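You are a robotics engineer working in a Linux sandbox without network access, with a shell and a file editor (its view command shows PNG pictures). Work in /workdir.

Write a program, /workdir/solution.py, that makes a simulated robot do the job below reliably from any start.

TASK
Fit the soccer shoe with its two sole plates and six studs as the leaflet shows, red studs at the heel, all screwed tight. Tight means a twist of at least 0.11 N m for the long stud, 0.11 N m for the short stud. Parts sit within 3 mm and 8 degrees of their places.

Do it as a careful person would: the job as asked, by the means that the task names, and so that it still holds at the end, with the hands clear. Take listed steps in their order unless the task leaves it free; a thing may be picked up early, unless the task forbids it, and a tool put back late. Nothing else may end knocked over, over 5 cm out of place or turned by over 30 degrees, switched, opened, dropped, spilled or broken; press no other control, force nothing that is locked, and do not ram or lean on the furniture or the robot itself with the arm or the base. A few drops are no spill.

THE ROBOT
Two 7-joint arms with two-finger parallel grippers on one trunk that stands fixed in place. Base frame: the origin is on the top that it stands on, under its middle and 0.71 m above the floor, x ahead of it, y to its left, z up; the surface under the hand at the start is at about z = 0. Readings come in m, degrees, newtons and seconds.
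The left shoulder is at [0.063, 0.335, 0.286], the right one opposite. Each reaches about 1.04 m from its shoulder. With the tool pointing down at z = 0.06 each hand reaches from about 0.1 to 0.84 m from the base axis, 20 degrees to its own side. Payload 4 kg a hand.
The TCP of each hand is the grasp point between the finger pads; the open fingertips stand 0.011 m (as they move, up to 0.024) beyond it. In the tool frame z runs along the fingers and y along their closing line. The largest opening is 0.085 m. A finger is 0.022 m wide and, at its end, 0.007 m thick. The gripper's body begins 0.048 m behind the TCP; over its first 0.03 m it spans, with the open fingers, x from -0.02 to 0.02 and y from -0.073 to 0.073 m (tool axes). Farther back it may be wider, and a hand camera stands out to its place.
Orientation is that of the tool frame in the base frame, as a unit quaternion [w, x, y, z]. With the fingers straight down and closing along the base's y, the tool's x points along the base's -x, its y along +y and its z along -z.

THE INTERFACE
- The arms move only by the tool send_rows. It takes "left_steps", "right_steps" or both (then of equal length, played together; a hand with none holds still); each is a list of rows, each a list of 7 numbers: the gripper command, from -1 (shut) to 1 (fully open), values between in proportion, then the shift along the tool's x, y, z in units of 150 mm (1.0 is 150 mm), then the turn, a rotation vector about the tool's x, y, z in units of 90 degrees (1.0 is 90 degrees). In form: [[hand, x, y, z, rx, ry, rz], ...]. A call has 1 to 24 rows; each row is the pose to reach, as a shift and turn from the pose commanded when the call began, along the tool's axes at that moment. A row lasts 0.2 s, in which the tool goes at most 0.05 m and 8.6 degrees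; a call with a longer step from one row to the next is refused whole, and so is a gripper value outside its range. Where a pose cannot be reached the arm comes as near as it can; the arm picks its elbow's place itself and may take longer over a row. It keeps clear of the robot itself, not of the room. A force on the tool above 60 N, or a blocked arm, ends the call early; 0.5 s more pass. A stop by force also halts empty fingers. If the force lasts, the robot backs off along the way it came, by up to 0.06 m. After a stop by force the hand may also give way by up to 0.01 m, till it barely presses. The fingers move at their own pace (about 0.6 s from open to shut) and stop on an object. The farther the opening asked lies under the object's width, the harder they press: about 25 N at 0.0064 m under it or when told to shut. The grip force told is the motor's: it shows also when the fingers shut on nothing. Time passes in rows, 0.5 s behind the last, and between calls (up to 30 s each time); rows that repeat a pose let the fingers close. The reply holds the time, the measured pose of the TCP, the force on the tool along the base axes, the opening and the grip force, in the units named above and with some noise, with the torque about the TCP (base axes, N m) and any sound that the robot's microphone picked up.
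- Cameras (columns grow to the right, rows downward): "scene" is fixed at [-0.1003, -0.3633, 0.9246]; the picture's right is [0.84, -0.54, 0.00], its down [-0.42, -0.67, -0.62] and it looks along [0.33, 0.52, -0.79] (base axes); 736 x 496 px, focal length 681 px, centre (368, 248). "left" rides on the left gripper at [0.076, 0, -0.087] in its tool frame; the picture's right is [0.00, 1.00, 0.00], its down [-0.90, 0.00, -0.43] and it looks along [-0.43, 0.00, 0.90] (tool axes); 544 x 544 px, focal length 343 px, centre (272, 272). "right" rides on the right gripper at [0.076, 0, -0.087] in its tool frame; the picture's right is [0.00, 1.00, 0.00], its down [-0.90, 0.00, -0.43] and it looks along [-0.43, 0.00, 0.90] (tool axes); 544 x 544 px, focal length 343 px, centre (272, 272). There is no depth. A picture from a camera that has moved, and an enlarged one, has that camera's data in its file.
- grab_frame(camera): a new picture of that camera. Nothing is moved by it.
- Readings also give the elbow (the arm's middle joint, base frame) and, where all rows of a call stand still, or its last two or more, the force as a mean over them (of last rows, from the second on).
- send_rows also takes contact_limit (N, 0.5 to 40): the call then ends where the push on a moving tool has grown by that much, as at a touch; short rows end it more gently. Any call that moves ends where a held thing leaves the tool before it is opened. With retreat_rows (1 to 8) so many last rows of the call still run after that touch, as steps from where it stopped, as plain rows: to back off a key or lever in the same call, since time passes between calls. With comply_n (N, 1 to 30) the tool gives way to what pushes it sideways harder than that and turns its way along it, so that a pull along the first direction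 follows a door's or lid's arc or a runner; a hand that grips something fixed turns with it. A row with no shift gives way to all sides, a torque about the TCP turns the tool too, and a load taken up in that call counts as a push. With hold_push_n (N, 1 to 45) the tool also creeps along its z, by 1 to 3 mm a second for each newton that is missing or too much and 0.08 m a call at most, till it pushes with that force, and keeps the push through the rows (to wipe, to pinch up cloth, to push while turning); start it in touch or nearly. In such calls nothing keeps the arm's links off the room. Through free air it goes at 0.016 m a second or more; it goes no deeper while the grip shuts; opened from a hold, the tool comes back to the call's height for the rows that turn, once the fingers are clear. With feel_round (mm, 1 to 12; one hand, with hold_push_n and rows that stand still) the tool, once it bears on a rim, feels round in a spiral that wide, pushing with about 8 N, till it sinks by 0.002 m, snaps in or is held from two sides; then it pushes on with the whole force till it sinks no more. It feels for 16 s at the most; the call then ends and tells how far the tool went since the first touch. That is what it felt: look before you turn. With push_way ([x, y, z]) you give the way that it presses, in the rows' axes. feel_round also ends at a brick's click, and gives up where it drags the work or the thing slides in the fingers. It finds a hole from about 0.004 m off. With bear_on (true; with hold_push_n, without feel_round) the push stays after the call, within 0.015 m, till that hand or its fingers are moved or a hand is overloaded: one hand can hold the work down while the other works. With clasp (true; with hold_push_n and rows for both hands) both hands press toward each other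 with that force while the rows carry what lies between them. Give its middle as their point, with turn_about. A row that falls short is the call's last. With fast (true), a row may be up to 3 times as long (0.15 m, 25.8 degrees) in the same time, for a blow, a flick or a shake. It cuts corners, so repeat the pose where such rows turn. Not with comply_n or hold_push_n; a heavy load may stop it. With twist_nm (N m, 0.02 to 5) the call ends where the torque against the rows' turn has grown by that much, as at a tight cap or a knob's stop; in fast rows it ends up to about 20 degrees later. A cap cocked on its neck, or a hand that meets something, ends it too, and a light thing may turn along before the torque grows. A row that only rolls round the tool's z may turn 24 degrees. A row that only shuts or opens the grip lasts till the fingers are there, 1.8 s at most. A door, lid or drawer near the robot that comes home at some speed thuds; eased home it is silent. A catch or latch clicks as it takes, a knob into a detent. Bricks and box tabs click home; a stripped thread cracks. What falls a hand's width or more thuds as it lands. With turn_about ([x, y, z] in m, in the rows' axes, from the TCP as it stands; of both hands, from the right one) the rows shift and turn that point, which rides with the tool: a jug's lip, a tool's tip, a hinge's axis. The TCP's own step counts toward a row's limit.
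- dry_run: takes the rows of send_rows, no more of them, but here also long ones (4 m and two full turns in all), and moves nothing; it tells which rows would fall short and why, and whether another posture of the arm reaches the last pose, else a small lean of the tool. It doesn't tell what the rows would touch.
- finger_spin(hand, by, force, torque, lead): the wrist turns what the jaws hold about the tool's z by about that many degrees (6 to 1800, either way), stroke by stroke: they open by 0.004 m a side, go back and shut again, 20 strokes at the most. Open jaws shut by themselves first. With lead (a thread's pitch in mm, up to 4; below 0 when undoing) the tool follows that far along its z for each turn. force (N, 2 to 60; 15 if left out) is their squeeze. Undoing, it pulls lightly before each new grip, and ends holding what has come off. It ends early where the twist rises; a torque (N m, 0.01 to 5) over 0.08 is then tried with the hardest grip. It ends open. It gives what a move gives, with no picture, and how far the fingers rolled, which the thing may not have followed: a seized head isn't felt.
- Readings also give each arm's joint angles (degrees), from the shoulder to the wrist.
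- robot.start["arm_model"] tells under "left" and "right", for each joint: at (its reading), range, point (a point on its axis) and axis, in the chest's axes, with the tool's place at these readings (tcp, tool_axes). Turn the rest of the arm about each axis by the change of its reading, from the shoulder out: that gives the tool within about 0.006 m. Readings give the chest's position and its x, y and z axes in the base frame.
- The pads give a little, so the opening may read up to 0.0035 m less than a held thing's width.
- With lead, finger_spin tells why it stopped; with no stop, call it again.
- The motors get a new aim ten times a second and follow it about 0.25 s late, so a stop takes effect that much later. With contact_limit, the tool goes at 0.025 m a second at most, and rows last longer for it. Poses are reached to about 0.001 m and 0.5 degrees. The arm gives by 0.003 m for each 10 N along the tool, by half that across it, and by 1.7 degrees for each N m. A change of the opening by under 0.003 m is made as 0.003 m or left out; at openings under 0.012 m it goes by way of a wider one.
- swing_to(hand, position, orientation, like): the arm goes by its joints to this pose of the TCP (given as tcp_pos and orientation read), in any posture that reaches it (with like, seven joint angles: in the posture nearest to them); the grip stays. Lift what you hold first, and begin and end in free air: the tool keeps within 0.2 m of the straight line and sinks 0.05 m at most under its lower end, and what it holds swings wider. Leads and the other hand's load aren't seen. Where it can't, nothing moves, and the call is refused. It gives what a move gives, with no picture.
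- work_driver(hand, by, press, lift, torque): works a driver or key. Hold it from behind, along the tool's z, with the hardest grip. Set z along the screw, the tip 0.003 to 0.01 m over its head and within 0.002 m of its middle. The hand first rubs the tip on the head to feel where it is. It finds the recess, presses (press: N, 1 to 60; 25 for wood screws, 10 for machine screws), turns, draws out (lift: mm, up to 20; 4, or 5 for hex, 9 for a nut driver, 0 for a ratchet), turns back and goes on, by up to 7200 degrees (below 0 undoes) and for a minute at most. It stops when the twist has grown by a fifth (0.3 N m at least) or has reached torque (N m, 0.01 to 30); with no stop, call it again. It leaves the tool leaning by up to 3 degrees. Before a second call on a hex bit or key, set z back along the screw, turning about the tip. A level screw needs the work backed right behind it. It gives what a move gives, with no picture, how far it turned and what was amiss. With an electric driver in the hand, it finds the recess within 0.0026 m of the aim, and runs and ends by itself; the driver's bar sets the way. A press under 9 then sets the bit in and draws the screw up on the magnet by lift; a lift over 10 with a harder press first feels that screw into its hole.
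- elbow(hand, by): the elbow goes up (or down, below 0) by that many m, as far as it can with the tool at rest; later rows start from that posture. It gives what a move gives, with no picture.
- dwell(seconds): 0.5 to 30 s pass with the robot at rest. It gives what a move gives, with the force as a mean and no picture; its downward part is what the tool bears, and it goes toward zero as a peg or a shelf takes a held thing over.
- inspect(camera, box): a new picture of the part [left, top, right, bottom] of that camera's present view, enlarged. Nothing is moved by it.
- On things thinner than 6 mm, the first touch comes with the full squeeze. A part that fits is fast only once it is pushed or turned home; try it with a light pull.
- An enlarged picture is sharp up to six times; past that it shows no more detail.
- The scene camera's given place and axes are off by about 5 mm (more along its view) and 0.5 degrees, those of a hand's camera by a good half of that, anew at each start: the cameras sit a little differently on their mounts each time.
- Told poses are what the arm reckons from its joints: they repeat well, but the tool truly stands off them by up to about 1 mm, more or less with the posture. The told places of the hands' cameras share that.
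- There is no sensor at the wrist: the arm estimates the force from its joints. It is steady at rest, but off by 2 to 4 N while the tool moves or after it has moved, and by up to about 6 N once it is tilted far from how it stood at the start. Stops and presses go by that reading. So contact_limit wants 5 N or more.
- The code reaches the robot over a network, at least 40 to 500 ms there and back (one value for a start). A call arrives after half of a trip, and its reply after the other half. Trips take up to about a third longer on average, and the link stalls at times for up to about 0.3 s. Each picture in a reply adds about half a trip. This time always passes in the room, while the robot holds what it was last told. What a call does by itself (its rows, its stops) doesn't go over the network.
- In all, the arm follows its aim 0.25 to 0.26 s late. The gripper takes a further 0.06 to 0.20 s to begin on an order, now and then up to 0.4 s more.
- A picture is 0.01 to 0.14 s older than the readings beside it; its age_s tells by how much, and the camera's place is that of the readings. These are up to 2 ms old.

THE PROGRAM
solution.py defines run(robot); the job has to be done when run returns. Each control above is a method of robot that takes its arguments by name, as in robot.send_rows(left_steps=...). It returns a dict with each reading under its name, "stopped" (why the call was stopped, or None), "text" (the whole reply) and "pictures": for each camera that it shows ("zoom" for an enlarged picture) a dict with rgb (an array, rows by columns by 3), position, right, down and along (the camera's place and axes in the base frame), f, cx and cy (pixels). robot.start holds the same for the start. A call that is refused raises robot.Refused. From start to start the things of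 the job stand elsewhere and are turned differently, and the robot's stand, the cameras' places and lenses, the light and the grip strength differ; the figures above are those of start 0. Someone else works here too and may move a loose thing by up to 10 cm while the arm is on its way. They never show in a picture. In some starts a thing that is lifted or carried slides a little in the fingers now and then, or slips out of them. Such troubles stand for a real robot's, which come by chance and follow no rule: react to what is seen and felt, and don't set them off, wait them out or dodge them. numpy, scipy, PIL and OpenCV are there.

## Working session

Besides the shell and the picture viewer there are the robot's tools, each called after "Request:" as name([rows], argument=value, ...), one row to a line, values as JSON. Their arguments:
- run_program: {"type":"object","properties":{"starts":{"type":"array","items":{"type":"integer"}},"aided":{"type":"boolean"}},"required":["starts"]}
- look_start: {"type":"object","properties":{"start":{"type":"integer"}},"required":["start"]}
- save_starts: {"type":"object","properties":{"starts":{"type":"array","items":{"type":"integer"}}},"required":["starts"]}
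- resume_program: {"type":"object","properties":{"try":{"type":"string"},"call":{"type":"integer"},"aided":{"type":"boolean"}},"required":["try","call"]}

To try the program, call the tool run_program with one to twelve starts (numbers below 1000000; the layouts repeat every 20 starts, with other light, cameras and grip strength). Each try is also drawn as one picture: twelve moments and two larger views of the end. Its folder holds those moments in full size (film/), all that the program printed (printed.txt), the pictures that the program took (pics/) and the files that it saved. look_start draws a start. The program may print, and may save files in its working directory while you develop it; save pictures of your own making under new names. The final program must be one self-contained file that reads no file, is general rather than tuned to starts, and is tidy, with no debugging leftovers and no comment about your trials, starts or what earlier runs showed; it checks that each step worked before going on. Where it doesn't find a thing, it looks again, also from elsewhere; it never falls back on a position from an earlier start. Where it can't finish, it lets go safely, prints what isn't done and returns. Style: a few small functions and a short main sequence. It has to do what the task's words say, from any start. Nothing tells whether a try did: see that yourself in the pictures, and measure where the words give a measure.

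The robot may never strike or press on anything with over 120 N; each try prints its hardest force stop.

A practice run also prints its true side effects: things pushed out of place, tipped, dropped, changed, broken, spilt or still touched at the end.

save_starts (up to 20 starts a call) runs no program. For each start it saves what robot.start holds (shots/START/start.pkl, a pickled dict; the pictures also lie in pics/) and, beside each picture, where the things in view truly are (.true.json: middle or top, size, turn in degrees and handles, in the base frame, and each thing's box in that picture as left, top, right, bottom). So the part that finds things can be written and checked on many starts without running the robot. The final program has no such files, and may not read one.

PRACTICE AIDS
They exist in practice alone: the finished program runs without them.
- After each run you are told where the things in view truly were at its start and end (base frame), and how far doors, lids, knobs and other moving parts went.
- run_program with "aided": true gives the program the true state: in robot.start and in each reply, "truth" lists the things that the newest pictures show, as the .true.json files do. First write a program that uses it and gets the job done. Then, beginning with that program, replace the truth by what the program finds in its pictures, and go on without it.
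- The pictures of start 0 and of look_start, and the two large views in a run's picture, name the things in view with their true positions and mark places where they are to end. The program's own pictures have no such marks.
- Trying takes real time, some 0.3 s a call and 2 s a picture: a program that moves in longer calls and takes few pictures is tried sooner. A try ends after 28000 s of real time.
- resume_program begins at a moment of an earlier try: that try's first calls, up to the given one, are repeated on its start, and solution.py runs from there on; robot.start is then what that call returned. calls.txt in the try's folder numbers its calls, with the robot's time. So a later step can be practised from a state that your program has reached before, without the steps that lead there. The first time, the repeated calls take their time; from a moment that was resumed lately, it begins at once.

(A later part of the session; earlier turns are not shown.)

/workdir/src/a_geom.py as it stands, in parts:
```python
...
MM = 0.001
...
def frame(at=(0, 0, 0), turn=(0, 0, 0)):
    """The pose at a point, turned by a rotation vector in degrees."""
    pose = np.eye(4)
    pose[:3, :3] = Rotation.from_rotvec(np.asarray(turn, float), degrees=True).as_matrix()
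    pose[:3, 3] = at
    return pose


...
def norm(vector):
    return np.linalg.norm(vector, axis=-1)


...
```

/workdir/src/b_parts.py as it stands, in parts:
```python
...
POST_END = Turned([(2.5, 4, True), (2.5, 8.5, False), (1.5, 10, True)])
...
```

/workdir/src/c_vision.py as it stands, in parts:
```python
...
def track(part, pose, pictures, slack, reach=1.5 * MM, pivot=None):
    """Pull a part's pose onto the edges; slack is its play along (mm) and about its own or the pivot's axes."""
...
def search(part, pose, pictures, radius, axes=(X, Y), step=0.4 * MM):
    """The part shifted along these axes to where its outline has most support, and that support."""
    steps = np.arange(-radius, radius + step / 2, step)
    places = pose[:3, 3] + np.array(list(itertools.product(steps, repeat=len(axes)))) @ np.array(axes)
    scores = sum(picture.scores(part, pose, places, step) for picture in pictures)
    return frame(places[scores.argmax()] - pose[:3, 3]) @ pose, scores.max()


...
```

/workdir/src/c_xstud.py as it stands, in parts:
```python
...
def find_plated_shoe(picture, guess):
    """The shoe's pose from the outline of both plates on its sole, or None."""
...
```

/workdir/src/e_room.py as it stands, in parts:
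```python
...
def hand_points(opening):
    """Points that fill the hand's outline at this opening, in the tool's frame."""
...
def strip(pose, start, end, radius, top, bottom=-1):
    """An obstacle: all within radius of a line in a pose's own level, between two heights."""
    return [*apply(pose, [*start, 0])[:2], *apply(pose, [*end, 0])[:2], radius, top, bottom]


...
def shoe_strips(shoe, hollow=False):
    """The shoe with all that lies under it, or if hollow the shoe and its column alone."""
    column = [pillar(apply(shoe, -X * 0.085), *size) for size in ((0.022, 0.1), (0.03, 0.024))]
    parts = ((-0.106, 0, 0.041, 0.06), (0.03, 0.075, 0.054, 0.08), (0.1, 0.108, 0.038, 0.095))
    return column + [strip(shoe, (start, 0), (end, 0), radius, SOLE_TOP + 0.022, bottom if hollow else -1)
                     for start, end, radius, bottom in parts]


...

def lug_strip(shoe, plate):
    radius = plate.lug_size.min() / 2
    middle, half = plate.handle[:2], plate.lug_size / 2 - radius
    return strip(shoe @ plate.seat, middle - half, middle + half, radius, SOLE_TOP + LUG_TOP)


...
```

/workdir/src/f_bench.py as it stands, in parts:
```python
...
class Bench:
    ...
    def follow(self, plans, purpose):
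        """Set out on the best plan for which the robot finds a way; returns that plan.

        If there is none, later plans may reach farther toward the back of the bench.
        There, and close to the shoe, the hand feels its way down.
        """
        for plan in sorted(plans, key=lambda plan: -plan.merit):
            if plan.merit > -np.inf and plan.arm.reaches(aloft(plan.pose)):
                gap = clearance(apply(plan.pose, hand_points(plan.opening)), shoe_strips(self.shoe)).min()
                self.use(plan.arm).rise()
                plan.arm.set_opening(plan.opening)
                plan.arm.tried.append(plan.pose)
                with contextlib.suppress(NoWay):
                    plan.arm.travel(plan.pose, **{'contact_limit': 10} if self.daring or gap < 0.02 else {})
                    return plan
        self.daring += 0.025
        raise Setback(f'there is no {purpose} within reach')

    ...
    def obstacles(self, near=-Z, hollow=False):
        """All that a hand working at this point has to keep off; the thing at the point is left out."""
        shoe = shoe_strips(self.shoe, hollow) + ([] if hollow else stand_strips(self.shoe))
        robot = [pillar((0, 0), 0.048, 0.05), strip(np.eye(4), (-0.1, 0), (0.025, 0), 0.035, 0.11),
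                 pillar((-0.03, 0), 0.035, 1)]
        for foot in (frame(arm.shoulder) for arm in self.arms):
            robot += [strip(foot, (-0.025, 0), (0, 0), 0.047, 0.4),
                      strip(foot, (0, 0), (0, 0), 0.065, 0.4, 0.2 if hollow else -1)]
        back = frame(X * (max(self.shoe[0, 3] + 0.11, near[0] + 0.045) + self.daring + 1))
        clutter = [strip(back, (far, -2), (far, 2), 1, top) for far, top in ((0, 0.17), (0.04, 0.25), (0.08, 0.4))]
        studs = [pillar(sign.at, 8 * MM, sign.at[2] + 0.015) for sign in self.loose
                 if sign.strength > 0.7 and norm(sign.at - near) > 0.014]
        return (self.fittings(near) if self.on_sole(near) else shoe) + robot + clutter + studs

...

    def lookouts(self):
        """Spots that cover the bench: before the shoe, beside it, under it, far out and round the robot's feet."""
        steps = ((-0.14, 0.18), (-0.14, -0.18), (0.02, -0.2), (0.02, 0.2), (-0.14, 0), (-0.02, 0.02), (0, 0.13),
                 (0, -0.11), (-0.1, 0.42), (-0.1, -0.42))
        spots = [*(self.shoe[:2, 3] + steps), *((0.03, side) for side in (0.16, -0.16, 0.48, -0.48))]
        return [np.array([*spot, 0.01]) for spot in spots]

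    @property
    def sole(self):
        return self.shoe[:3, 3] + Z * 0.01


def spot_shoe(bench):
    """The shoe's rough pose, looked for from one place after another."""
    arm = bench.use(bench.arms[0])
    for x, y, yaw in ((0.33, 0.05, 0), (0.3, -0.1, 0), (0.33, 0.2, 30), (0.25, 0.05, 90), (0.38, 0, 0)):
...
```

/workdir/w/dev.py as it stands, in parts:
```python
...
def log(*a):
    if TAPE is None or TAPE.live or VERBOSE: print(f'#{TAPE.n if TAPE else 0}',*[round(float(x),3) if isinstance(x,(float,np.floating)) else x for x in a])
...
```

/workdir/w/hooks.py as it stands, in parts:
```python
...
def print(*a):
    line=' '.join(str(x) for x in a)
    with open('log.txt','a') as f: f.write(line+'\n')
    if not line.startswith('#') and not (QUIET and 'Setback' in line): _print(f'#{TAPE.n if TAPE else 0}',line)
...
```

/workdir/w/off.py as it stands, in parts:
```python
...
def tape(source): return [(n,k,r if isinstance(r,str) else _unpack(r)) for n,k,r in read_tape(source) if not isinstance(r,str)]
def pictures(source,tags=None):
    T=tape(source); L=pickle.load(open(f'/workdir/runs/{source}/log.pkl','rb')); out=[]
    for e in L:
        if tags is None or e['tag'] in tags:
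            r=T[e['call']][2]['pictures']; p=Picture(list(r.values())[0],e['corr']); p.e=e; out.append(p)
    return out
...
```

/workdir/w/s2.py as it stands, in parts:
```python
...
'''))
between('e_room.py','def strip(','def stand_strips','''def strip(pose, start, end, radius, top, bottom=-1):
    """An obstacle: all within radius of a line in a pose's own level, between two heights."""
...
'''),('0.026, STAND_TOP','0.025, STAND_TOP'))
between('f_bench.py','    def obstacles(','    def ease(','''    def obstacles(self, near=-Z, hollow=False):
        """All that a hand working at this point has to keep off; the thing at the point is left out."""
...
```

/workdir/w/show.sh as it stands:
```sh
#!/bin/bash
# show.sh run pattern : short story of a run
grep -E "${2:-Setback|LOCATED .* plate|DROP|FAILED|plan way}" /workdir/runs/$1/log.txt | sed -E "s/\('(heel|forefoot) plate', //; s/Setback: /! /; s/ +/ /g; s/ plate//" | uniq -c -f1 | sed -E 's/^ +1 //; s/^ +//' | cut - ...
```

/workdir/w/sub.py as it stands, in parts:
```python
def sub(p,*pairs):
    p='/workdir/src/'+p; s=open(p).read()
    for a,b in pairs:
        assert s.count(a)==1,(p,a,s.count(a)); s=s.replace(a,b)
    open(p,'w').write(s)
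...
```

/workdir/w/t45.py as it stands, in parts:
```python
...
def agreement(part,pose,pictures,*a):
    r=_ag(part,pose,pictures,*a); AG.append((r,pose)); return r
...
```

```bash
cd /workdir; ls runs/034_start42 | head; grep -n "stopped" runs/034_start42/log.txt | cut -c1-260 | head -40; grep -h "find_plated_shoe" runs/034_*/log.txt | cut -c1-200 | head -70
```

```text
calls.txt
film
film.png
log.pkl
log.txt
pics
printed.txt
solution.py
tape.pkl
16:#68 [145.1] lower_plate r p=[342.2  79.3 188.1] F=[0.2, -0.2, 1.0] w=22.1 q7=27.9 stopped in row 13 (right hand): the force on the tool changed by as much as was asked; the commanded pose now  
30:#102 [214.7] lower_plate l p=[342.  -34.4 186.3] F=[-1.3, -0.4, 0.9] w=22.1 q7=-51.4 stopped in row 12 (left hand): the force on the tool changed by as much as was asked; the commanded pose now l 
99:#302 [685.2] put_down r p=[270.1 207.1  33.9] F=[0.4, -1.3, 2.8] w=16.5 q7=49.6 stopped in row 6 (right hand): the force on the tool changed by as much as was asked; the commanded pose now l 
137:#425 [965.8] travel l p=[454.7 155.2 153. ] F=[-1.1, -0.2, 1.2] w=28.1 q7=141.5 stopped in row 3 (left hand): the force on the tool changed by as much as was asked; the commanded pose now li 
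154:#511 [1189.0] travel r p=[454.7 156.3 152.7] F=[-0.2, -2.0, 2.8] w=27.7 q7=93.6 stopped in row 3 (right hand): the force on the tool changed by as much as was asked; the commanded pose now l 
160:#532 [1248.2] travel r p=[463.7 152.2 154.9] F=[-0.3, -1.6, 4.0] w=28.1 q7=92.8 stopped in row 3 (right hand): the force on the tool changed by as much as was asked; the commanded pose now l 
166:#554 [1316.9] travel l p=[441.5 192.  120.9] F=[-3.9, 0.0, -0.5] w=28.4 q7=-22.3 stopped in row 5 (left hand): the force on the tool passed its limit at 60 N (the readings are from after the  ['stops so far: 1, the hardest at 60 N']
177:#602 [1440.6] travel l p=[464.7 151.7 154.7] F=[-2.1, -1.3, 1.0] w=28.1 q7=142.8 stopped in row 3 (left hand): the force on the tool changed by as much as was asked; the commanded pose now li ['stops so far: 1, the hardest at 60 N']
187:#635 [1574.7] travel l p=[444.6 189.7 105.4] F=[-0.7, 0.1, -2.3] w=28.7 q7=173.6 stopped in row 5 (left hand): the force on the tool passed its limit at 73 N (the readings are from after the  ['stops so far: 2, the hardest at 73 N']
195:#663 [1655.2] shut_on l p=[447.5 183.7  47.3] F=[-1.4, -0.4, -1.9] w=28.4 q7=134.7 stopped in row 1 (left hand): the force on the tool changed by as much as was asked; the commanded pose now li ['stops so far: 2, the hardest at 73 N']
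204:#688 [1742.8] shut_on r p=[458.4 154.1  38.9] F=[-0.6, 0.7, 2.5] w=28.1 q7=90.8 stopped in row 1 (right hand): the force on the tool changed by as much as was asked; the commanded pose now l ['stops so far: 2, the hardest at 73 N']
220:#747 [1916.6] shut_on l p=[458.2 153.8  39. ] F=[-2.3, -0.7, 0.9] w=27.7 q7=-118.7 stopped in row 1 (left hand): the force on the tool changed by as much as was asked; the commanded pose now li ['stops so far: 2, the hardest at 73 N']
228:#772 [1992.3] shut_on l p=[450.2 180.5  40.3] F=[-1.7, 0.3, -2.6] w=29.7 q7=133.5 stopped in row 1 (left hand): the force on the tool changed by as much as was asked; the commanded pose now li ['stops so far: 2, the hardest at 73 N']
237:#795 [2061.7] shut_on l p=[466.4 149.   41.2] F=[-3.1, -0.4, -0.6] w=28.1 q7=124.9 stopped in row 1 (left hand): the force on the tool changed by as much as was asked; the commanded pose now li ['stops so far: 2, the hardest at 73 N']
246:#822 [2137.4] shut_on l p=[449.6 177.7  46.3] F=[-1.4, -1.4, -3.1] w=28.7 q7=175.4 stopped in row 1 (left hand): the force on the tool changed by as much as was asked; the commanded pose now li ['stops so far: 2, the hardest at 73 N']
382:#1254 [3302.2] put_down l p=[ 209.3 -204.6   32.1] F=[-0.2, -1.9, -0.3] w=16.8 q7=-74.7 stopped in row 6 (left hand): the force on the tool changed by as much as was asked; the commanded pose now li ['stops so far: 2, the hardest at 73 N']
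#136 find_plated_shoe heel plate ag=0.76 [344.1 102.  155.7] tilt 0 d=[1.8 2.3 0. ] turn=[-0.  0.  1.]
#286 find_plated_shoe heel plate ag=0.68 [341.5  99.2 155.7] tilt 0 d=[-2.7 -2.7  0. ] turn=[-0.  -0.  -0.7]
#313 find_plated_shoe heel plate ag=0.72 [341.5  99.  155.7] tilt 0 d=[ 0.1 -0.2  0. ] turn=[-0.  0.  0.]
#362 find_plated_shoe heel plate ag=0.80 [341.5  99.1 155.7] tilt 0 d=[-0.  -0.1  0. ] turn=[-0.   0.  -0.2]
#397 find_plated_shoe heel plate ag=0.75 [341.8  98.5 155.7] tilt 0 d=[ 0.4 -0.7  0. ] turn=[-0.  -0.  -0.2]
#429 find_plated_shoe heel plate ag=0.79 [341.6  99.2 155.7] tilt 0 d=[ 0.2 -0.   0. ] turn=[ 0.   0.  -0.1]
#457 find_plated_shoe heel plate ag=0.74 [341.3  99.3 155.7] tilt 0 d=[-0.1  0.   0. ] turn=[-0.  0. -0.]
#561 find_plated_shoe heel plate ag=0.72 [341.8  98.7 155.7] tilt 0 d=[ 0.4 -0.5  0. ] turn=[-0.   0.  -0.1]
#608 find_plated_shoe heel plate ag=0.68 [341.1  99.1 155.7] tilt 0 d=[-0.4 -0.1  0. ] turn=[-0. -0. -0.]
#158 find_plated_shoe heel plate ag=0.83 [341.7  -2.1 155. ] tilt 0 d=[-0.5 -1.7  0. ] turn=[-0.   0.   0.4]
#198 find_plated_shoe heel plate ag=0.95 [342.1   1.5 156.1] tilt 0 d=[-0.1  1.3  0. ] turn=[ 0.  0. -0.]
#387 find_plated_shoe heel plate ag=0.79 [341.1  -0.8 156.1] tilt 0 d=[-1.1 -1.   0. ] turn=[-0.   0.   0.3]
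#430 find_plated_shoe heel plate ag=0.89 [341.2  -1.7 155. ] tilt 0 d=[-1.1 -1.3  0. ] turn=[0.  0.  0.2]
#516 find_plated_shoe heel plate ag=0.88 [343.4   1.7 156.1] tilt 0 d=[1.2 1.5 0. ] turn=[0.  0.  0.6]
#537 find_plated_shoe heel plate ag=0.82 [341.3  -0.8 156.1] tilt 0 d=[-0.9 -1.   0. ] turn=[-0.  -0.   0.3]
#559 find_plated_shoe heel plate ag=0.76 [341.5  -2.1 155. ] tilt 0 d=[-0.8 -1.7  0. ] turn=[-0.   0.   0.4]
#607 find_plated_shoe heel plate ag=0.88 [341.1  -1.3 155. ] tilt 0 d=[-1.2 -0.9  0. ] turn=[0.  0.  0.2]
#641 find_plated_shoe heel plate ag=0.85 [341.4  -0.5 156.1] tilt 0 d=[-0.8 -0.7  0. ] turn=[ 0.  -0.   0.4]
#668 find_plated_shoe heel plate ag=0.92 [342.3   1.4 155. ] tilt 0 d=[0.1 1.8 0. ] turn=[0.  0.  0.2]
#693 find_plated_shoe heel plate ag=0.84 [341.1  -0.9 156.1] tilt 0 d=[-1.1 -1.1  0. ] turn=[-0.   0.   0.2]
#752 find_plated_shoe heel plate ag=0.77 [342.   -2.1 155. ] tilt 0 d=[-0.3 -1.7  0. ] turn=[-0.   0.   0.6]
#777 find_plated_shoe heel plate ag=0.90 [341.3   1.  155. ] tilt 0 d=[-0.9  1.4  0. ] turn=[ 0.  -0.  -0.1]
#802 find_plated_shoe heel plate ag=0.75 [340.8  -0.9 156.1] tilt 0 d=[-1.4 -1.1  0. ] turn=[-0.  -0.   0.1]
#869 find_plated_shoe heel plate ag=0.88 [341.2  -1.8 155. ] tilt 0 d=[-1.  -1.4  0. ] turn=[0.  0.  0.2]
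#1013 find_plated_shoe heel plate ag=0.83 [341.1  -1.9 155. ] tilt 0 d=[-1.2 -1.5  0. ] turn=[0.  0.  0.2]
#1149 find_plated_shoe heel plate ag=0.73 [341.1  -2.2 155. ] tilt 0 d=[-1.1 -1.8  0. ] turn=[-0.   0.   0.1]
#135 find_plated_shoe heel plate ag=0.84 [341.9 101.9 155.3] tilt 0 d=[-0.3  2.2  0. ] turn=[0.  0.  0.4]
#231 find_plated_shoe heel plate ag=0.85 [340.4 100.5 155.9] tilt 0 d=[-0.3 -0.4  0. ] turn=[-0.  -0.   0.4]
#379 find_plated_shoe heel plate ag=0.88 [342.5 102.1 155.3] tilt 0 d=[0.4 2.4 0. ] turn=[0.  0.  0.4]
#512 find_plated_shoe heel plate ag=0.86 [340.6 100.5 155.9] tilt 0 d=[-0.2 -0.4  0. ] turn=[-0.  -0.   0.3]
#637 find_plated_shoe heel plate ag=0.85 [341.9 103.  155.9] tilt 0 d=[1.2 2.1 0. ] turn=[-0.   0.   0.5]
#211 find_plated_shoe heel plate ag=0.63 [344.7   0.9 156.2] tilt 0 d=[2.4 1.4 0. ] turn=[-0.   0.   0.3]
#515 find_plated_shoe heel plate ag=0.77 [344.4   0.3 156.2] tilt 0 d=[-0.3 -0.6  0. ] turn=[-0.  -0.   0.6]
#723 find_plated_shoe heel plate ag=0.80 [344.1   0.1 156.2] tilt 0 d=[-0.6 -0.8  0. ] turn=[-0.   0.   0.6]
#769 find_plated_shoe heel plate ag=0.95 [341.7  -0.8 156.2] tilt 0 d=[-3.1 -1.6  0. ] turn=[0.  0.  0.7]
#822 find_plated_shoe heel plate ag=0.72 [344.6   0.1 156.2] tilt 0 d=[2.9 0.9 0. ] turn=[ 0.   0.  -0.2]
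#874 find_plated_shoe heel plate ag=0.87 [344.3   0.6 156.2] tilt 0 d=[-0.3  0.5  0. ] turn=[-0.   0.   1.1]
#926 find_plated_shoe heel plate ag=0.97 [341.8  -0.7 156.2] tilt 0 d=[-2.5 -1.3  0. ] turn=[ 0.   0.  -1.1]
#991 find_plated_shoe heel plate ag=0.77 [343.4  -2.4 156.2] tilt 0 d=[ 1.5 -1.7  0. ] turn=[-0.  -0.  -1.2]
#152 find_plated_shoe heel plate ag=0.99 [340.1   1.1 155.9] tilt 0 d=[-0.7  0.8  0. ] turn=[-0.   0.  -0.2]
#281 find_plated_shoe heel plate ag=0.86 [341.6  -2.  155.9] tilt 0 d=[ 0.4 -1.3  0. ] turn=[-0.   0.  -0.4]
#429 find_plated_shoe heel plate ag=1.00 [340.3   0.4 155.9] tilt 0 d=[-0.5  0.1  0. ] turn=[ 0.  0. -0.]
#488 find_plated_shoe heel plate ag=0.98 [340.5   1.  155.9] tilt 0 d=[-0.2  0.8  0. ] turn=[-0.   0.  -0.1]
#607 find_plated_shoe heel plate ag=0.88 [340.2  -1.4 155.9] tilt 0 d=[-0.6 -1.6  0. ] turn=[-0.   0.  -0.9]
#642 find_plated_shoe heel plate ag=0.99 [340.2   0.9 155.9] tilt 0 d=[-0.5  0.6  0. ] turn=[ 0.   0.  -0.1]
#785 find_plated_shoe heel plate ag=0.99 [340.4   0.8 155.9] tilt 0 d=[-0.4  0.6  0. ] turn=[ 0.   0.  -0.1]
#136 find_plated_shoe heel plate ag=0.79 [343.3  99.2 155.4] tilt 0 d=[-1.1 -0.7  0. ] turn=[-0.   0.   0.3]
#198 find_plated_shoe heel plate ag=0.83 [343.6  99.3 155.4] tilt 0 d=[-0.9 -0.6  0. ] turn=[-0.   0.   0.3]
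#237 find_plated_shoe heel plate ag=0.79 [343.4  99.3 155.4] tilt 0 d=[-1.1 -0.7  0. ] turn=[-0.   0.   0.3]
#351 find_plated_shoe heel plate ag=0.73 [344.9  99.6 155.4] tilt 0 d=[ 0.1 -0.9  0. ] turn=[-0.  -0.  -1.1]
#428 find_plated_shoe heel plate ag=0.82 [343.3  99.7 155.4] tilt 0 d=[-1.6  0.1  0. ] turn=[-0.   0.   1.1]
#481 find_plated_shoe heel plate ag=0.66 [343.4  99.6 155.4] tilt 0 d=[ 0.1 -0.2  0. ] turn=[-0.  -0.   0.3]
#144 find_plated_shoe heel plate ag=0.70 [355.6  25.5 155.3] tilt 0 d=[-1.9  1.6  0. ] turn=[ 0.   0.  -0.2]
#238 find_plated_shoe heel plate ag=0.73 [355.6  25.2 155.3] tilt 0 d=[-1.8  1.3  0. ] turn=[ 0.   0.  -0.3]
#278 find_plated_shoe heel plate ag=0.72 [355.9  24.  156.2] tilt 0 d=[-0.6  1.4  0. ] turn=[0.  0.  0.9]
#325 find_plated_shoe heel plate ag=0.88 [355.7  22.5 155.3] tilt 0 d=[-1.7 -1.4  0. ] turn=[0.  0.  0.6]
#409 find_plated_shoe heel plate ag=0.74 [355.5  25.3 155.3] tilt 0 d=[-2.   1.4  0. ] turn=[ 0.   0.  -0.2]
#578 find_plated_shoe heel plate ag=0.80 [357.2  25.2 155.3] tilt 0 d=[-0.2  1.3  0. ] turn=[0.  0.  0.7]
#621 find_plated_shoe heel plate ag=0.70 [355.7  25.4 155.3] tilt 0 d=[-1.7  1.5  0. ] turn=[ 0.   0.  -0.2]
#714 find_plated_shoe heel plate ag=0.71 [354.5  24.3 156.2] tilt 0 d=[-1.9  1.6  0. ] turn=[-0.   0.  -0.3]
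#156 find_plated_shoe heel plate ag=0.69 [341.1 -50.9 155.9] tilt 0 d=[-0.9 -0.8  0. ] turn=[-0.   0.   0.1]
#282 find_plated_shoe heel plate ag=0.71 [341.  -50.9 155.9] tilt 0 d=[-1.  -0.8  0. ] turn=[-0.  -0.   0.1]
#427 find_plated_shoe heel plate ag=0.77 [340.8 -50.1 155.9] tilt 0 d=[-0.9 -0.3  0. ] turn=[-0.  -0.   0.1]
#522 find_plated_shoe heel plate ag=0.69 [341.4 -51.2 155.9] tilt 0 d=[-0.6 -1.1  0. ] turn=[-0.   0.   0.2]
#559 find_plated_shoe heel plate ag=0.77 [340.5 -50.2 155.9] tilt 0 d=[-1.3 -0.5  0. ] turn=[-0.   0.   0.1]
#579 find_plated_shoe heel plate ag=0.82 [340.7 -50.5 155.9] tilt 0 d=[-1.  -0.8  0. ] turn=[-0.   0.   0.2]
#663 find_plated_shoe heel plate ag=0.74 [341.1 -51.2 155.9] tilt 0 d=[-0.9 -1.   0. ] turn=[0. 0. 0.]
#134 find_plated_shoe heel plate ag=0.81 [290.4  -1.4 155.2] tilt 0 d=[-1.2 -1.2  0. ] turn=[0.  0.  0.5]
#350 find_plated_shoe heel plate ag=0.82 [290.6  -1.2 155.2] tilt 0 d=[-1.  -1.1  0. ] turn=[0.  0.  0.5]
#430 find_plated_shoe heel plate ag=0.82 [290.7  -1.3 155.2] tilt 0 d=[-0.9 -1.2  0. ] turn=[0.  0.  0.6]
```

View /workdir/runs/034_start42/film.png

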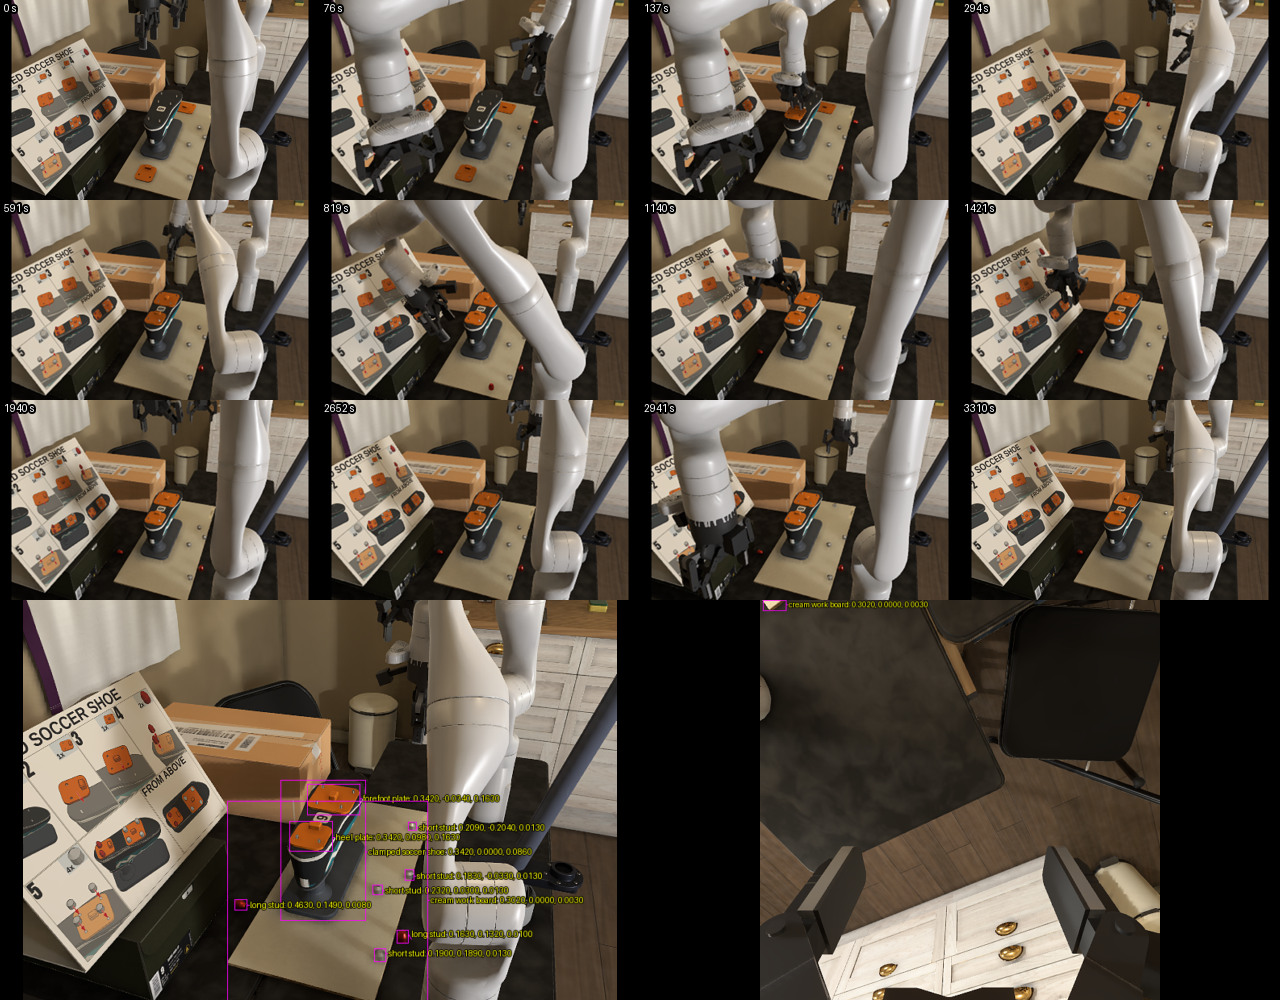

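```bash
cd /workdir; cat w/off.py w/lib.py w/core.py w/t47.py w/sub.py; for s in 45 51 44; do echo == $s; w/show.sh 034_start$s "DROP|LOCATED|Setback|FAILED|OK" | head -40; done
```

```text
from core import *
from core import _unpack
def tape(source): return [(n,k,r if isinstance(r,str) else _unpack(r)) for n,k,r in read_tape(source) if not isinstance(r,str)]
def pictures(source,tags=None):
    T=tape(source); L=pickle.load(open(f'/workdir/runs/{source}/log.pkl','rb')); out=[]
    for e in L:
        if tags is None or e['tag'] in tags:
            r=T[e['call']][2]['pictures']; p=Picture(list(r.values())[0],e['corr']); p.e=e; out.append(p)
    return out
def data(name='D15.pkl'):
    D=pickle.load(open('/workdir/w/'+name,'rb'))
    for d in D.values():
        out=[]
        for x in d['pics']:
            p=Picture.__new__(Picture); p.__dict__=x; out.append(p)
        d['pics']=out
    return D
def fl(p):
    q=Picture.__new__(Picture); q.__dict__=dict(p.__dict__); q.rgb=p.rgb.astype(np.float32); q.fields={}; return q
import pickle, json, numpy as np, cv2, glob
def load(i): return pickle.load(open(f'/workdir/shots/{i}/start.pkl','rb'))
def truth(i):
    out={}
    for c in ['scene','left','right']:
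        for t in json.load(open(f'/workdir/shots/{i}/pics/000_{c}.true.json'))['things']:
            out[(t['name'],tuple(t['centre']))]=t
    return list(out.values())
def save(n,rgb): cv2.imwrite(n,np.ascontiguousarray(rgb[...,::-1]))
def sheet(ims,names=None,cols=3,size=544,out='a.png'):
    T=[]
    for k,im in enumerate(ims):
        im=cv2.resize(np.ascontiguousarray(im),(size,size),interpolation=cv2.INTER_AREA)
        if names: cv2.putText(im,str(names[k]),(3,14),0,0.45,(0,255,255),1)
        T.append(im)
    while len(T)%cols: T.append(np.zeros_like(T[0]))
    save('/workdir/w/'+out,np.vstack([np.hstack(T[i:i+cols]) for i in range(0,len(T),cols)]))
def proj(c,P):
    d=np.asarray(P)-c['position']; z=d@c['along']
    return np.stack([c['cx']+c['f']*(d@c['right'])/z,c['cy']+c['f']*(d@c['down'])/z],-1)
def ortho(c,o,ex,ey,w,h,res,grid=None):
    X,Y=np.meshgrid(np.arange(int(w/res))*res,np.arange(int(h/res))*res)
    P=np.array(o)+X[...,None]*np.array(ex)+Y[...,None]*np.array(ey)
    u=proj(c,P).astype(np.float32)-0.5
    im=cv2.remap(c['rgb'],u[...,0],u[...,1],cv2.INTER_LINEAR)
    if grid:
        g=im.copy()
        n=int(round(grid/res)); g[::n]=(0,255,0); g[:,::n]=(0,255,0); im=cv2.addWeighted(im,.6,g,.4,0)
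    return im
import glob as _g
for _f in sorted(_g.glob('/workdir/src/[a-z]_*.py')): exec(compile(open(_f).read(),_f,'exec'))
exec(open('/workdir/w/dev.py').read())
np.set_printoptions(precision=4,suppress=True,linewidth=200)
from lib import *
def overlay(pic,items,S=1,crop=None):
    im=cv2.resize(pic.rgb.astype(np.uint8),None,fx=S,fy=S,interpolation=cv2.INTER_CUBIC)
    for k,(part,pose) in enumerate(items):
        _,px,_=pic.drawn(part,pose)
        for u in px: cv2.circle(im,tuple(np.rint(((u+.5)*S-.5)*16).astype(int).tolist()),12,[(0,255,0),(0,128,255),(255,0,255)][k%3],-1,cv2.LINE_AA,4)
    if crop is not None:
        c=(pic.project(crop[0])+.5)*S; h=int(crop[1]/pic.pixel_size(np.array(crop[0]))*S)
        im=cv2.getRectSubPix(im,(2*h,2*h),tuple(c.tolist()))
    return im
from off import *
import sys
run,lo,hi=sys.argv[1],int(sys.argv[2]),int(sys.argv[3])
ims=[];names=[]
P=[p for p in pictures(run) if lo<=p.e['call']<=hi]
PARTS={x.name:x for x in (RED_STUD,GREY_STUD,HEEL_PLATE,FOREFOOT_PLATE)}
for k,p in enumerate(P):
    fit=p.e.get('fit') or (k+1<len(P) and p.e['tag']=='two_views' and P[k+1].e.get('fit'))
    if fit and fit[0] in PARTS: ims.append(overlay(p,[(PARTS[fit[0]],fit[1])],2,(fit[1][:3,3],PARTS[fit[0]].radius*1.4)))
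    else: ims.append(p.rgb.astype(np.uint8))
    names.append(f"{p.e['call']} {p.e['tag']}")
sheet(ims,names,cols=int(sys.argv[4]) if len(sys.argv)>4 else 4,size=330)
def sub(p,*pairs):
    p='/workdir/src/'+p; s=open(p).read()
    for a,b in pairs:
        assert s.count(a)==1,(p,a,s.count(a)); s=s.replace(a,b)
    open(p,'w').write(s)
def between(p,a,b,new):
    p='/workdir/src/'+p; s=open(p).read()
    i=s.index(a); j=s.index(b,i+1) if b else len(s)
    open(p,'w').write(s[:i]+new+s[j:])
== 45
#51 LOCATED heel [356.4 235.8 6. ] tilt 0 [0.356, 0.236, 0.013], 0)
#85 LOCATED forefoot [ 338. -212.3 6. ] tilt 0 [0.337, -0.212, 0.013], 0)
! the forefoot slipped out of the fingers
#110 LOCATED forefoot [350.5 -39.3 164.1] tilt 0 [0.35, -0.039, 0.172], 0)
#141 LOCATED grey stud [151.9 76.9 9. ] tilt 179 ('short stud', [0.151, 0.077, 0.007], 180)
#166 LOCATED grey stud [ 330. -247.3 14.8] tilt 90 ('short stud', [0.33, -0.248, 0.014], 90)
#193 LOCATED grey stud [301. 245.9 11. ] tilt 0 ('short stud', [0.3, 0.246, 0.013], 0)
#207 DROP [368. 112. 262.]
FAILED grey stud 1
#497 LOCATED red stud [232.3 89.3 11. ] tilt 0 ('long stud', [0.232, 0.09, 0.016], 0)
#511 DROP [295. 112. 251.]
#650 LOCATED red stud [59.8 55.8 14.1] tilt 179 ('long stud', [0.111, -0.057, 0.01], 0)
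#677 LOCATED red stud [303.3 247.5 14.8] tilt 90 ('short stud', [0.198, 0.117, 0.013], 0)
#705 LOCATED red stud [299.9 244.2 11. ] tilt 0 ('short stud', [0.198, 0.117, 0.013], 0)
#719 DROP [303. 235. 252.]
#757 LOCATED red stud [474.7 241. 5.1] tilt 1 ('short stud', [0.546, 0.071, 0.028], 119)
! the fingers met something at the red stud
#808 LOCATED red stud [475. 241. 5.1] tilt 1 ('short stud', [0.546, 0.071, 0.028], 119)
! the fingers met something at the red stud
#862 LOCATED red stud [475. 241. 5.1] tilt 0 ('short stud', [0.546, 0.071, 0.028], 119)
! the fingers met something at the red stud
#914 LOCATED red stud [474.7 241. 5.1] tilt 1 ('short stud', [0.546, 0.071, 0.028], 119)
! the fingers met something at the red stud
#942 LOCATED red stud [475.1 241.1 5.1] tilt 1 ('short stud', [0.546, 0.071, 0.028], 119)
#973 LOCATED red stud [239.8 206. 11. ] tilt 0 ('short stud', [0.198, 0.117, 0.013], 0)
#987 DROP [277. 170. 251.]
#1082 LOCATED red stud [125.9 210. 5.1] tilt 1 ('short stud', [0.198, 0.117, 0.013], 0)
OK red stud
== 51
#53 LOCATED heel [342.1 236.7 6. ] tilt 0 [0.343, 0.237, 0.013], 0)
#95 LOCATED forefoot [ 319.4 -188. 6. ] tilt 0 [0.319, -0.189, 0.013], 0)
#126 LOCATED red stud [170.7 -3.7 11. ] tilt 0 ('long stud', [0.17, -0.004, 0.016], 0)
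#140 DROP [334. -87. 253.]
#167 LOCATED red stud [ 160.5 -209.6 14.8] tilt 90 ('long stud', [0.164, -0.21, 0.014], 90)
#193 LOCATED red stud [ 248.2 -183.2 14.8] tilt 90 ('long stud', [0.252, -0.182, 0.014], 90)
#220 LOCATED red stud [ 340.4 -224.8 11.1] tilt 0 ('long stud', [0.339, -0.225, 0.016], 0)
#234 DROP [ 370. -129. 252.]
#267 LOCATED red stud [ 447.2 -205.2 8.9] tilt 91 ('long stud', [0.446, -0.201, 0.009], 91)
! the right hand did not get to [ 0.44 -0.2 0.05]
#312 LOCATED red stud [ 448. -204.6 8.8] tilt 90 ('long stud', [0.447, -0.201, 0.008], 90)
! the left hand did not get to [ 0.44 -0.2 0.05]
#337 LOCATED red stud [ 449.9 -204.2 8.8] tilt 90 ('long stud', [0.447, -0.201, 0.008], 90)
#363 LOCATED red stud [ 257.9 -179.7 14.8] tilt 91 ('long stud', [0.254, -0.179, 0.014], 90)
#391 LOCATED red stud [339. 270.7 11.1] tilt 0 ('long stud', [0.34, 0.27, 0.016], 0)
#404 DROP [339. 271. 217.]
FAILED red stud 3
#533 LOCATED grey stud [166.3 49.6 8.4] tilt 26 ('short stud', [0.164, 0.049, 0.01], 26)
#560 LOCATED grey stud [ 219.2 -220.4 11. ] tilt 0 ('short stud', [0.218, -0.221, 0.013], 0)
#574 DROP [319. -32. 260.]
#603 LOCATED grey stud [ 178.2 -112.7 11.2] tilt 1 ('short stud', [0.178, -0.113, 0.013], 0)
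#617 DROP [265. -29. 252.]
#664 LOCATED grey stud [ 166.1 -229.9 14.8] tilt 90 ('short stud', [0.166, -0.228, 0.014], 90)
#695 LOCATED grey stud [242.5 193.2 11.1] tilt 1 ('short stud', [0.243, 0.193, 0.013], 0)
#709 DROP [243. 192. 199.]
#821 LOCATED grey stud [243.5 191.7 11. ] tilt 0 ('short stud', [0.244, 0.192, 0.013], 0)
OK grey stud
== 44
#52 LOCATED heel [382.8 328.6 6. ] tilt 0 [0.384, 0.328, 0.013], 0)
#84 LOCATED forefoot [ 334.7 -137. 6. ] tilt 0 [0.336, -0.138, 0.013], 0)
#115 LOCATED red stud [242. 164.2 11. ] tilt 0 ('long stud', [0.244, 0.164, 0.016], 0)
#131 DROP [251. 170. 251.]
#154 LOCATED red stud [319.2 116.9 26.8] tilt 90 ('long stud', [0.32, 0.121, 0.026], 90)
#184 LOCATED red stud [209.6 219.4 14.8] tilt 90 ('long stud', [0.207, 0.223, 0.014], 90)
#211 LOCATED red stud [ 243. -154.4 11.1] tilt 0 ('long stud', [0.243, -0.154, 0.016], 0)
#227 DROP [365. 180. 253.]
FAILED red stud 2
#362 LOCATED grey stud [165.9 63.7 5.1] tilt 0 ('short stud', [0.166, 0.064, 0.007], 0)
#374 DROP [162. 64. 71.]
#465 LOCATED grey stud [198.7 84.3 14.8] tilt 90 ('short stud', [0.197, 0.083, 0.014], 90)
#492 LOCATED grey stud [ 241.4 -152.6 11.1] tilt 1 ('short stud', [0.242, -0.153, 0.013], 0)
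#508 DROP [ 279. -108. 253.]
#538 LOCATED grey stud [ 311.4 -101.9 15.6] tilt 137 ('short stud', [0.314, -0.102, 0.014], 137)
#564 LOCATED grey stud [ 390.7 -146.9 14.8] tilt 90 ('short stud', [0.394, -0.148, 0.014], 90)
#591 LOCATED grey stud [ 207.8 -147.9 14.8] tilt 90 ('short stud', [0.212, -0.149, 0.014], 90)
#619 LOCATED grey stud [ 300.4 -145.2 11. ] tilt 0 ('short stud', [0.302, -0.146, 0.013], 0)
#633 DROP [361. 33. 254.]
#646 LOCATED grey stud [360.3 30.4 165. ] tilt 0 ('short stud', [0.361, 0.029, 0.167], 0)
OK grey stud
```

```bash
cd /workdir/w; python - <<'E'
from sub import *
sub('e_room.py',("def lug_strip(shoe, plate):",'''def clutter_strips(front):
    """The boxes and the leaflet at the back of the bench, as steps that rise from this x on."""
    steps = ((0, 0.17), (0.04, 0.25), (0.08, 0.4))
    return [strip(frame(X * (front + 1)), (far, -2), (far, 2), 1, top) for far, top in steps]


def lug_strip(shoe, plate):'''))
sub('f_bench.py',
("""        back = frame(X * (max(self.shoe[0, 3] + 0.11, near[0] + 0.045) + self.daring + 1))
        clutter = [strip(back, (far, -2), (far, 2), 1, top) for far, top in ((0, 0.17), (0.04, 0.25), (0.08, 0.4))]
""","""        clutter = clutter_strips(max(self.back, near[0] + 0.045) + self.daring)
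"""),
("""        for plan in sorted(plans, key=lambda plan: -plan.merit):
""","""        near = shoe_strips(self.shoe) + clutter_strips(self.back)
        for plan in sorted(plans, key=lambda plan: -plan.merit):
"""),
("hand_points(plan.opening)), shoe_strips(self.shoe)).min()","hand_points(plan.opening)), near).min()"),
("""    @property
    def sole(self):
""",'''    @property
    def back(self):
        """The x at which the free part of the bench ends."""
        return self.shoe[0, 3] + 0.11

    @property
    def sole(self):
'''))
E
cat > t50.py <<'E'
from off import *
import sys,time,os
rng=np.random.default_rng(0)
for run in sys.argv[1:]:
    if not os.path.exists(f'/workdir/runs/{run}/tape.pkl'): print('no',run); continue
    out=[]
    for p in pictures(run,['check_sole'])[::2]:
        if 'fit' not in p.e: continue
        true=p.e['fit'][1]
        t=time.time()
        g=frame([*rng.uniform(-.07,.07,2),0])@true@frame(turn=Z*rng.uniform(-20,20))
        s=find_plated_shoe(p,g)
        out.append('None' if s is None else f'{norm((s-true)[:3,3])*1000:.1f}/{time.time()-t:.0f}s')
    print(run,out,flush=True)
E
ls -la ../runs/034_*/tape.pkl ../runs/033_*/tape.pkl | awk '{print $5,$9}'; timeout 500 python t50.py 034_start41 034_start44 034_start45 034_start50 034_start51 034_start54
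```

```text
32675186 ../runs/033_start32/tape.pkl
32806060 ../runs/033_start33/tape.pkl
26157745 ../runs/033_start34/tape.pkl
24598255 ../runs/033_start35/tape.pkl
24516942 ../runs/033_start36/tape.pkl
38947914 ../runs/033_start38/tape.pkl
32756568 ../runs/033_start39/tape.pkl
29210019 ../runs/033_start53/tape.pkl
22390415 ../runs/033_start54/tape.pkl
24285821 ../runs/033_start55/tape.pkl
101419452 ../runs/034_start41/tape.pkl
150303097 ../runs/034_start42/tape.pkl
83906594 ../runs/034_start44/tape.pkl
167132921 ../runs/034_start45/tape.pkl
115105404 ../runs/034_start48/tape.pkl
64284794 ../runs/034_start50/tape.pkl
106405424 ../runs/034_start51/tape.pkl
67224751 ../runs/034_start54/tape.pkl
89561583 ../runs/034_start55/tape.pkl
121933819 ../runs/034_start58/tape.pkl
034_start41 ['0.0/1s', '0.0/1s', '0.0/1s', '0.0/2s', '0.0/1s']
034_start44 ['0.7/1s', '0.3/1s', '0.0/1s']
034_start45 ['0.0/1s', '0.0/1s', '0.0/1s', '0.0/1s']
034_start50 ['0.0/1s', '0.0/1s', '0.0/1s']
034_start51 ['0.0/1s', '0.0/1s', '0.0/1s', '0.0/1s']
034_start54 ['0.0/1s', '0.0/1s', '0.0/1s']
```

```bash
cd /workdir/w; cat > t51.py <<'E'
from off import *
import sys,time,os,re
rng=np.random.default_rng(0)
res={}
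for run in sys.argv[1:]:
    P={p.e['call']:p for p in pictures(run,['check_load'])}
    for l in open(f'/workdir/runs/{run}/log.txt'):
        m=re.match(r'#(\d+) aim_at_post post ag=([\d.]+) \[(.*?)\]',l)
        if not m: continue
        n=int(m[1]); p=P.get(n) or P.get(n-1); true=np.array(m[3].split(),float)/1000
        for R in (4,6,8):
            for off in (0,3,5,7,12,20):
                for k in range(2):
                    a=rng.uniform(0,6.3); post=true+off*MM*np.array([np.cos(a),np.sin(a),0])
                    seen = search(POST_END, frame(post), [p], R * MM, step=0.2 * MM)[0]
                    seen = track(POST_END, seen, [p], (1, 1, 0.01, 0.01, 0.01, 0.01), 0.6 * MM)
                    ag=agreement(POST_END, seen, [p]); e=norm(seen[:3,3]-true)*1000
                    res.setdefault((R,off),[]).append((ag,e))
for k,v in res.items():
    v=np.array(v); print(k,len(v),'good',((v[:,0]>=.6)&(v[:,1]<.7)).sum(),'false',((v[:,0]>=.6)&(v[:,1]>=.7)).sum(),'rej',(v[:,0]<.6).sum(),'min good ag',v[v[:,1]<.7,0].min(initial=1).round(2),'max false ag',v[v[:,1]>=.7,0].max(initial=0).round(2))
E
timeout 550 python t51.py 033_start32 033_start33 033_start34 033_start35 033_start36 033_start38 033_start39 033_start53 033_start54 033_start55
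```

```text
(4, 0) 120 good 120 false 0 rej 0 min good ag 0.84 max false ag 0.0
(4, 3) 120 good 120 false 0 rej 0 min good ag 0.84 max false ag 0.0
(4, 5) 120 good 96 false 4 rej 20 min good ag 0.8 max false ag 0.71
(4, 7) 120 good 0 false 0 rej 120 min good ag 1.0 max false ag 0.52
(4, 12) 120 good 0 false 1 rej 119 min good ag 1.0 max false ag 0.64
(4, 20) 120 good 0 false 3 rej 117 min good ag 1.0 max false ag 0.63
(6, 0) 120 good 120 false 0 rej 0 min good ag 0.84 max false ag 0.0
(6, 3) 120 good 120 false 0 rej 0 min good ag 0.84 max false ag 0.0
(6, 5) 120 good 120 false 0 rej 0 min good ag 0.84 max false ag 0.0
(6, 7) 120 good 72 false 3 rej 45 min good ag 0.84 max false ag 0.66
(6, 12) 120 good 0 false 1 rej 119 min good ag 1.0 max false ag 0.62
(6, 20) 120 good 0 false 9 rej 111 min good ag 1.0 max false ag 0.67
(8, 0) 120 good 120 false 0 rej 0 min good ag 0.84 max false ag 0.0
(8, 3) 120 good 120 false 0 rej 0 min good ag 0.84 max false ag 0.0
(8, 5) 120 good 120 false 0 rej 0 min good ag 0.84 max false ag 0.0
(8, 7) 120 good 120 false 0 rej 0 min good ag 0.84 max false ag 0.0
(8, 12) 120 good 2 false 1 rej 117 min good ag 0.6 max false ag 0.66
(8, 20) 120 good 0 false 8 rej 112 min good ag 1.0 max false ag 0.72
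```

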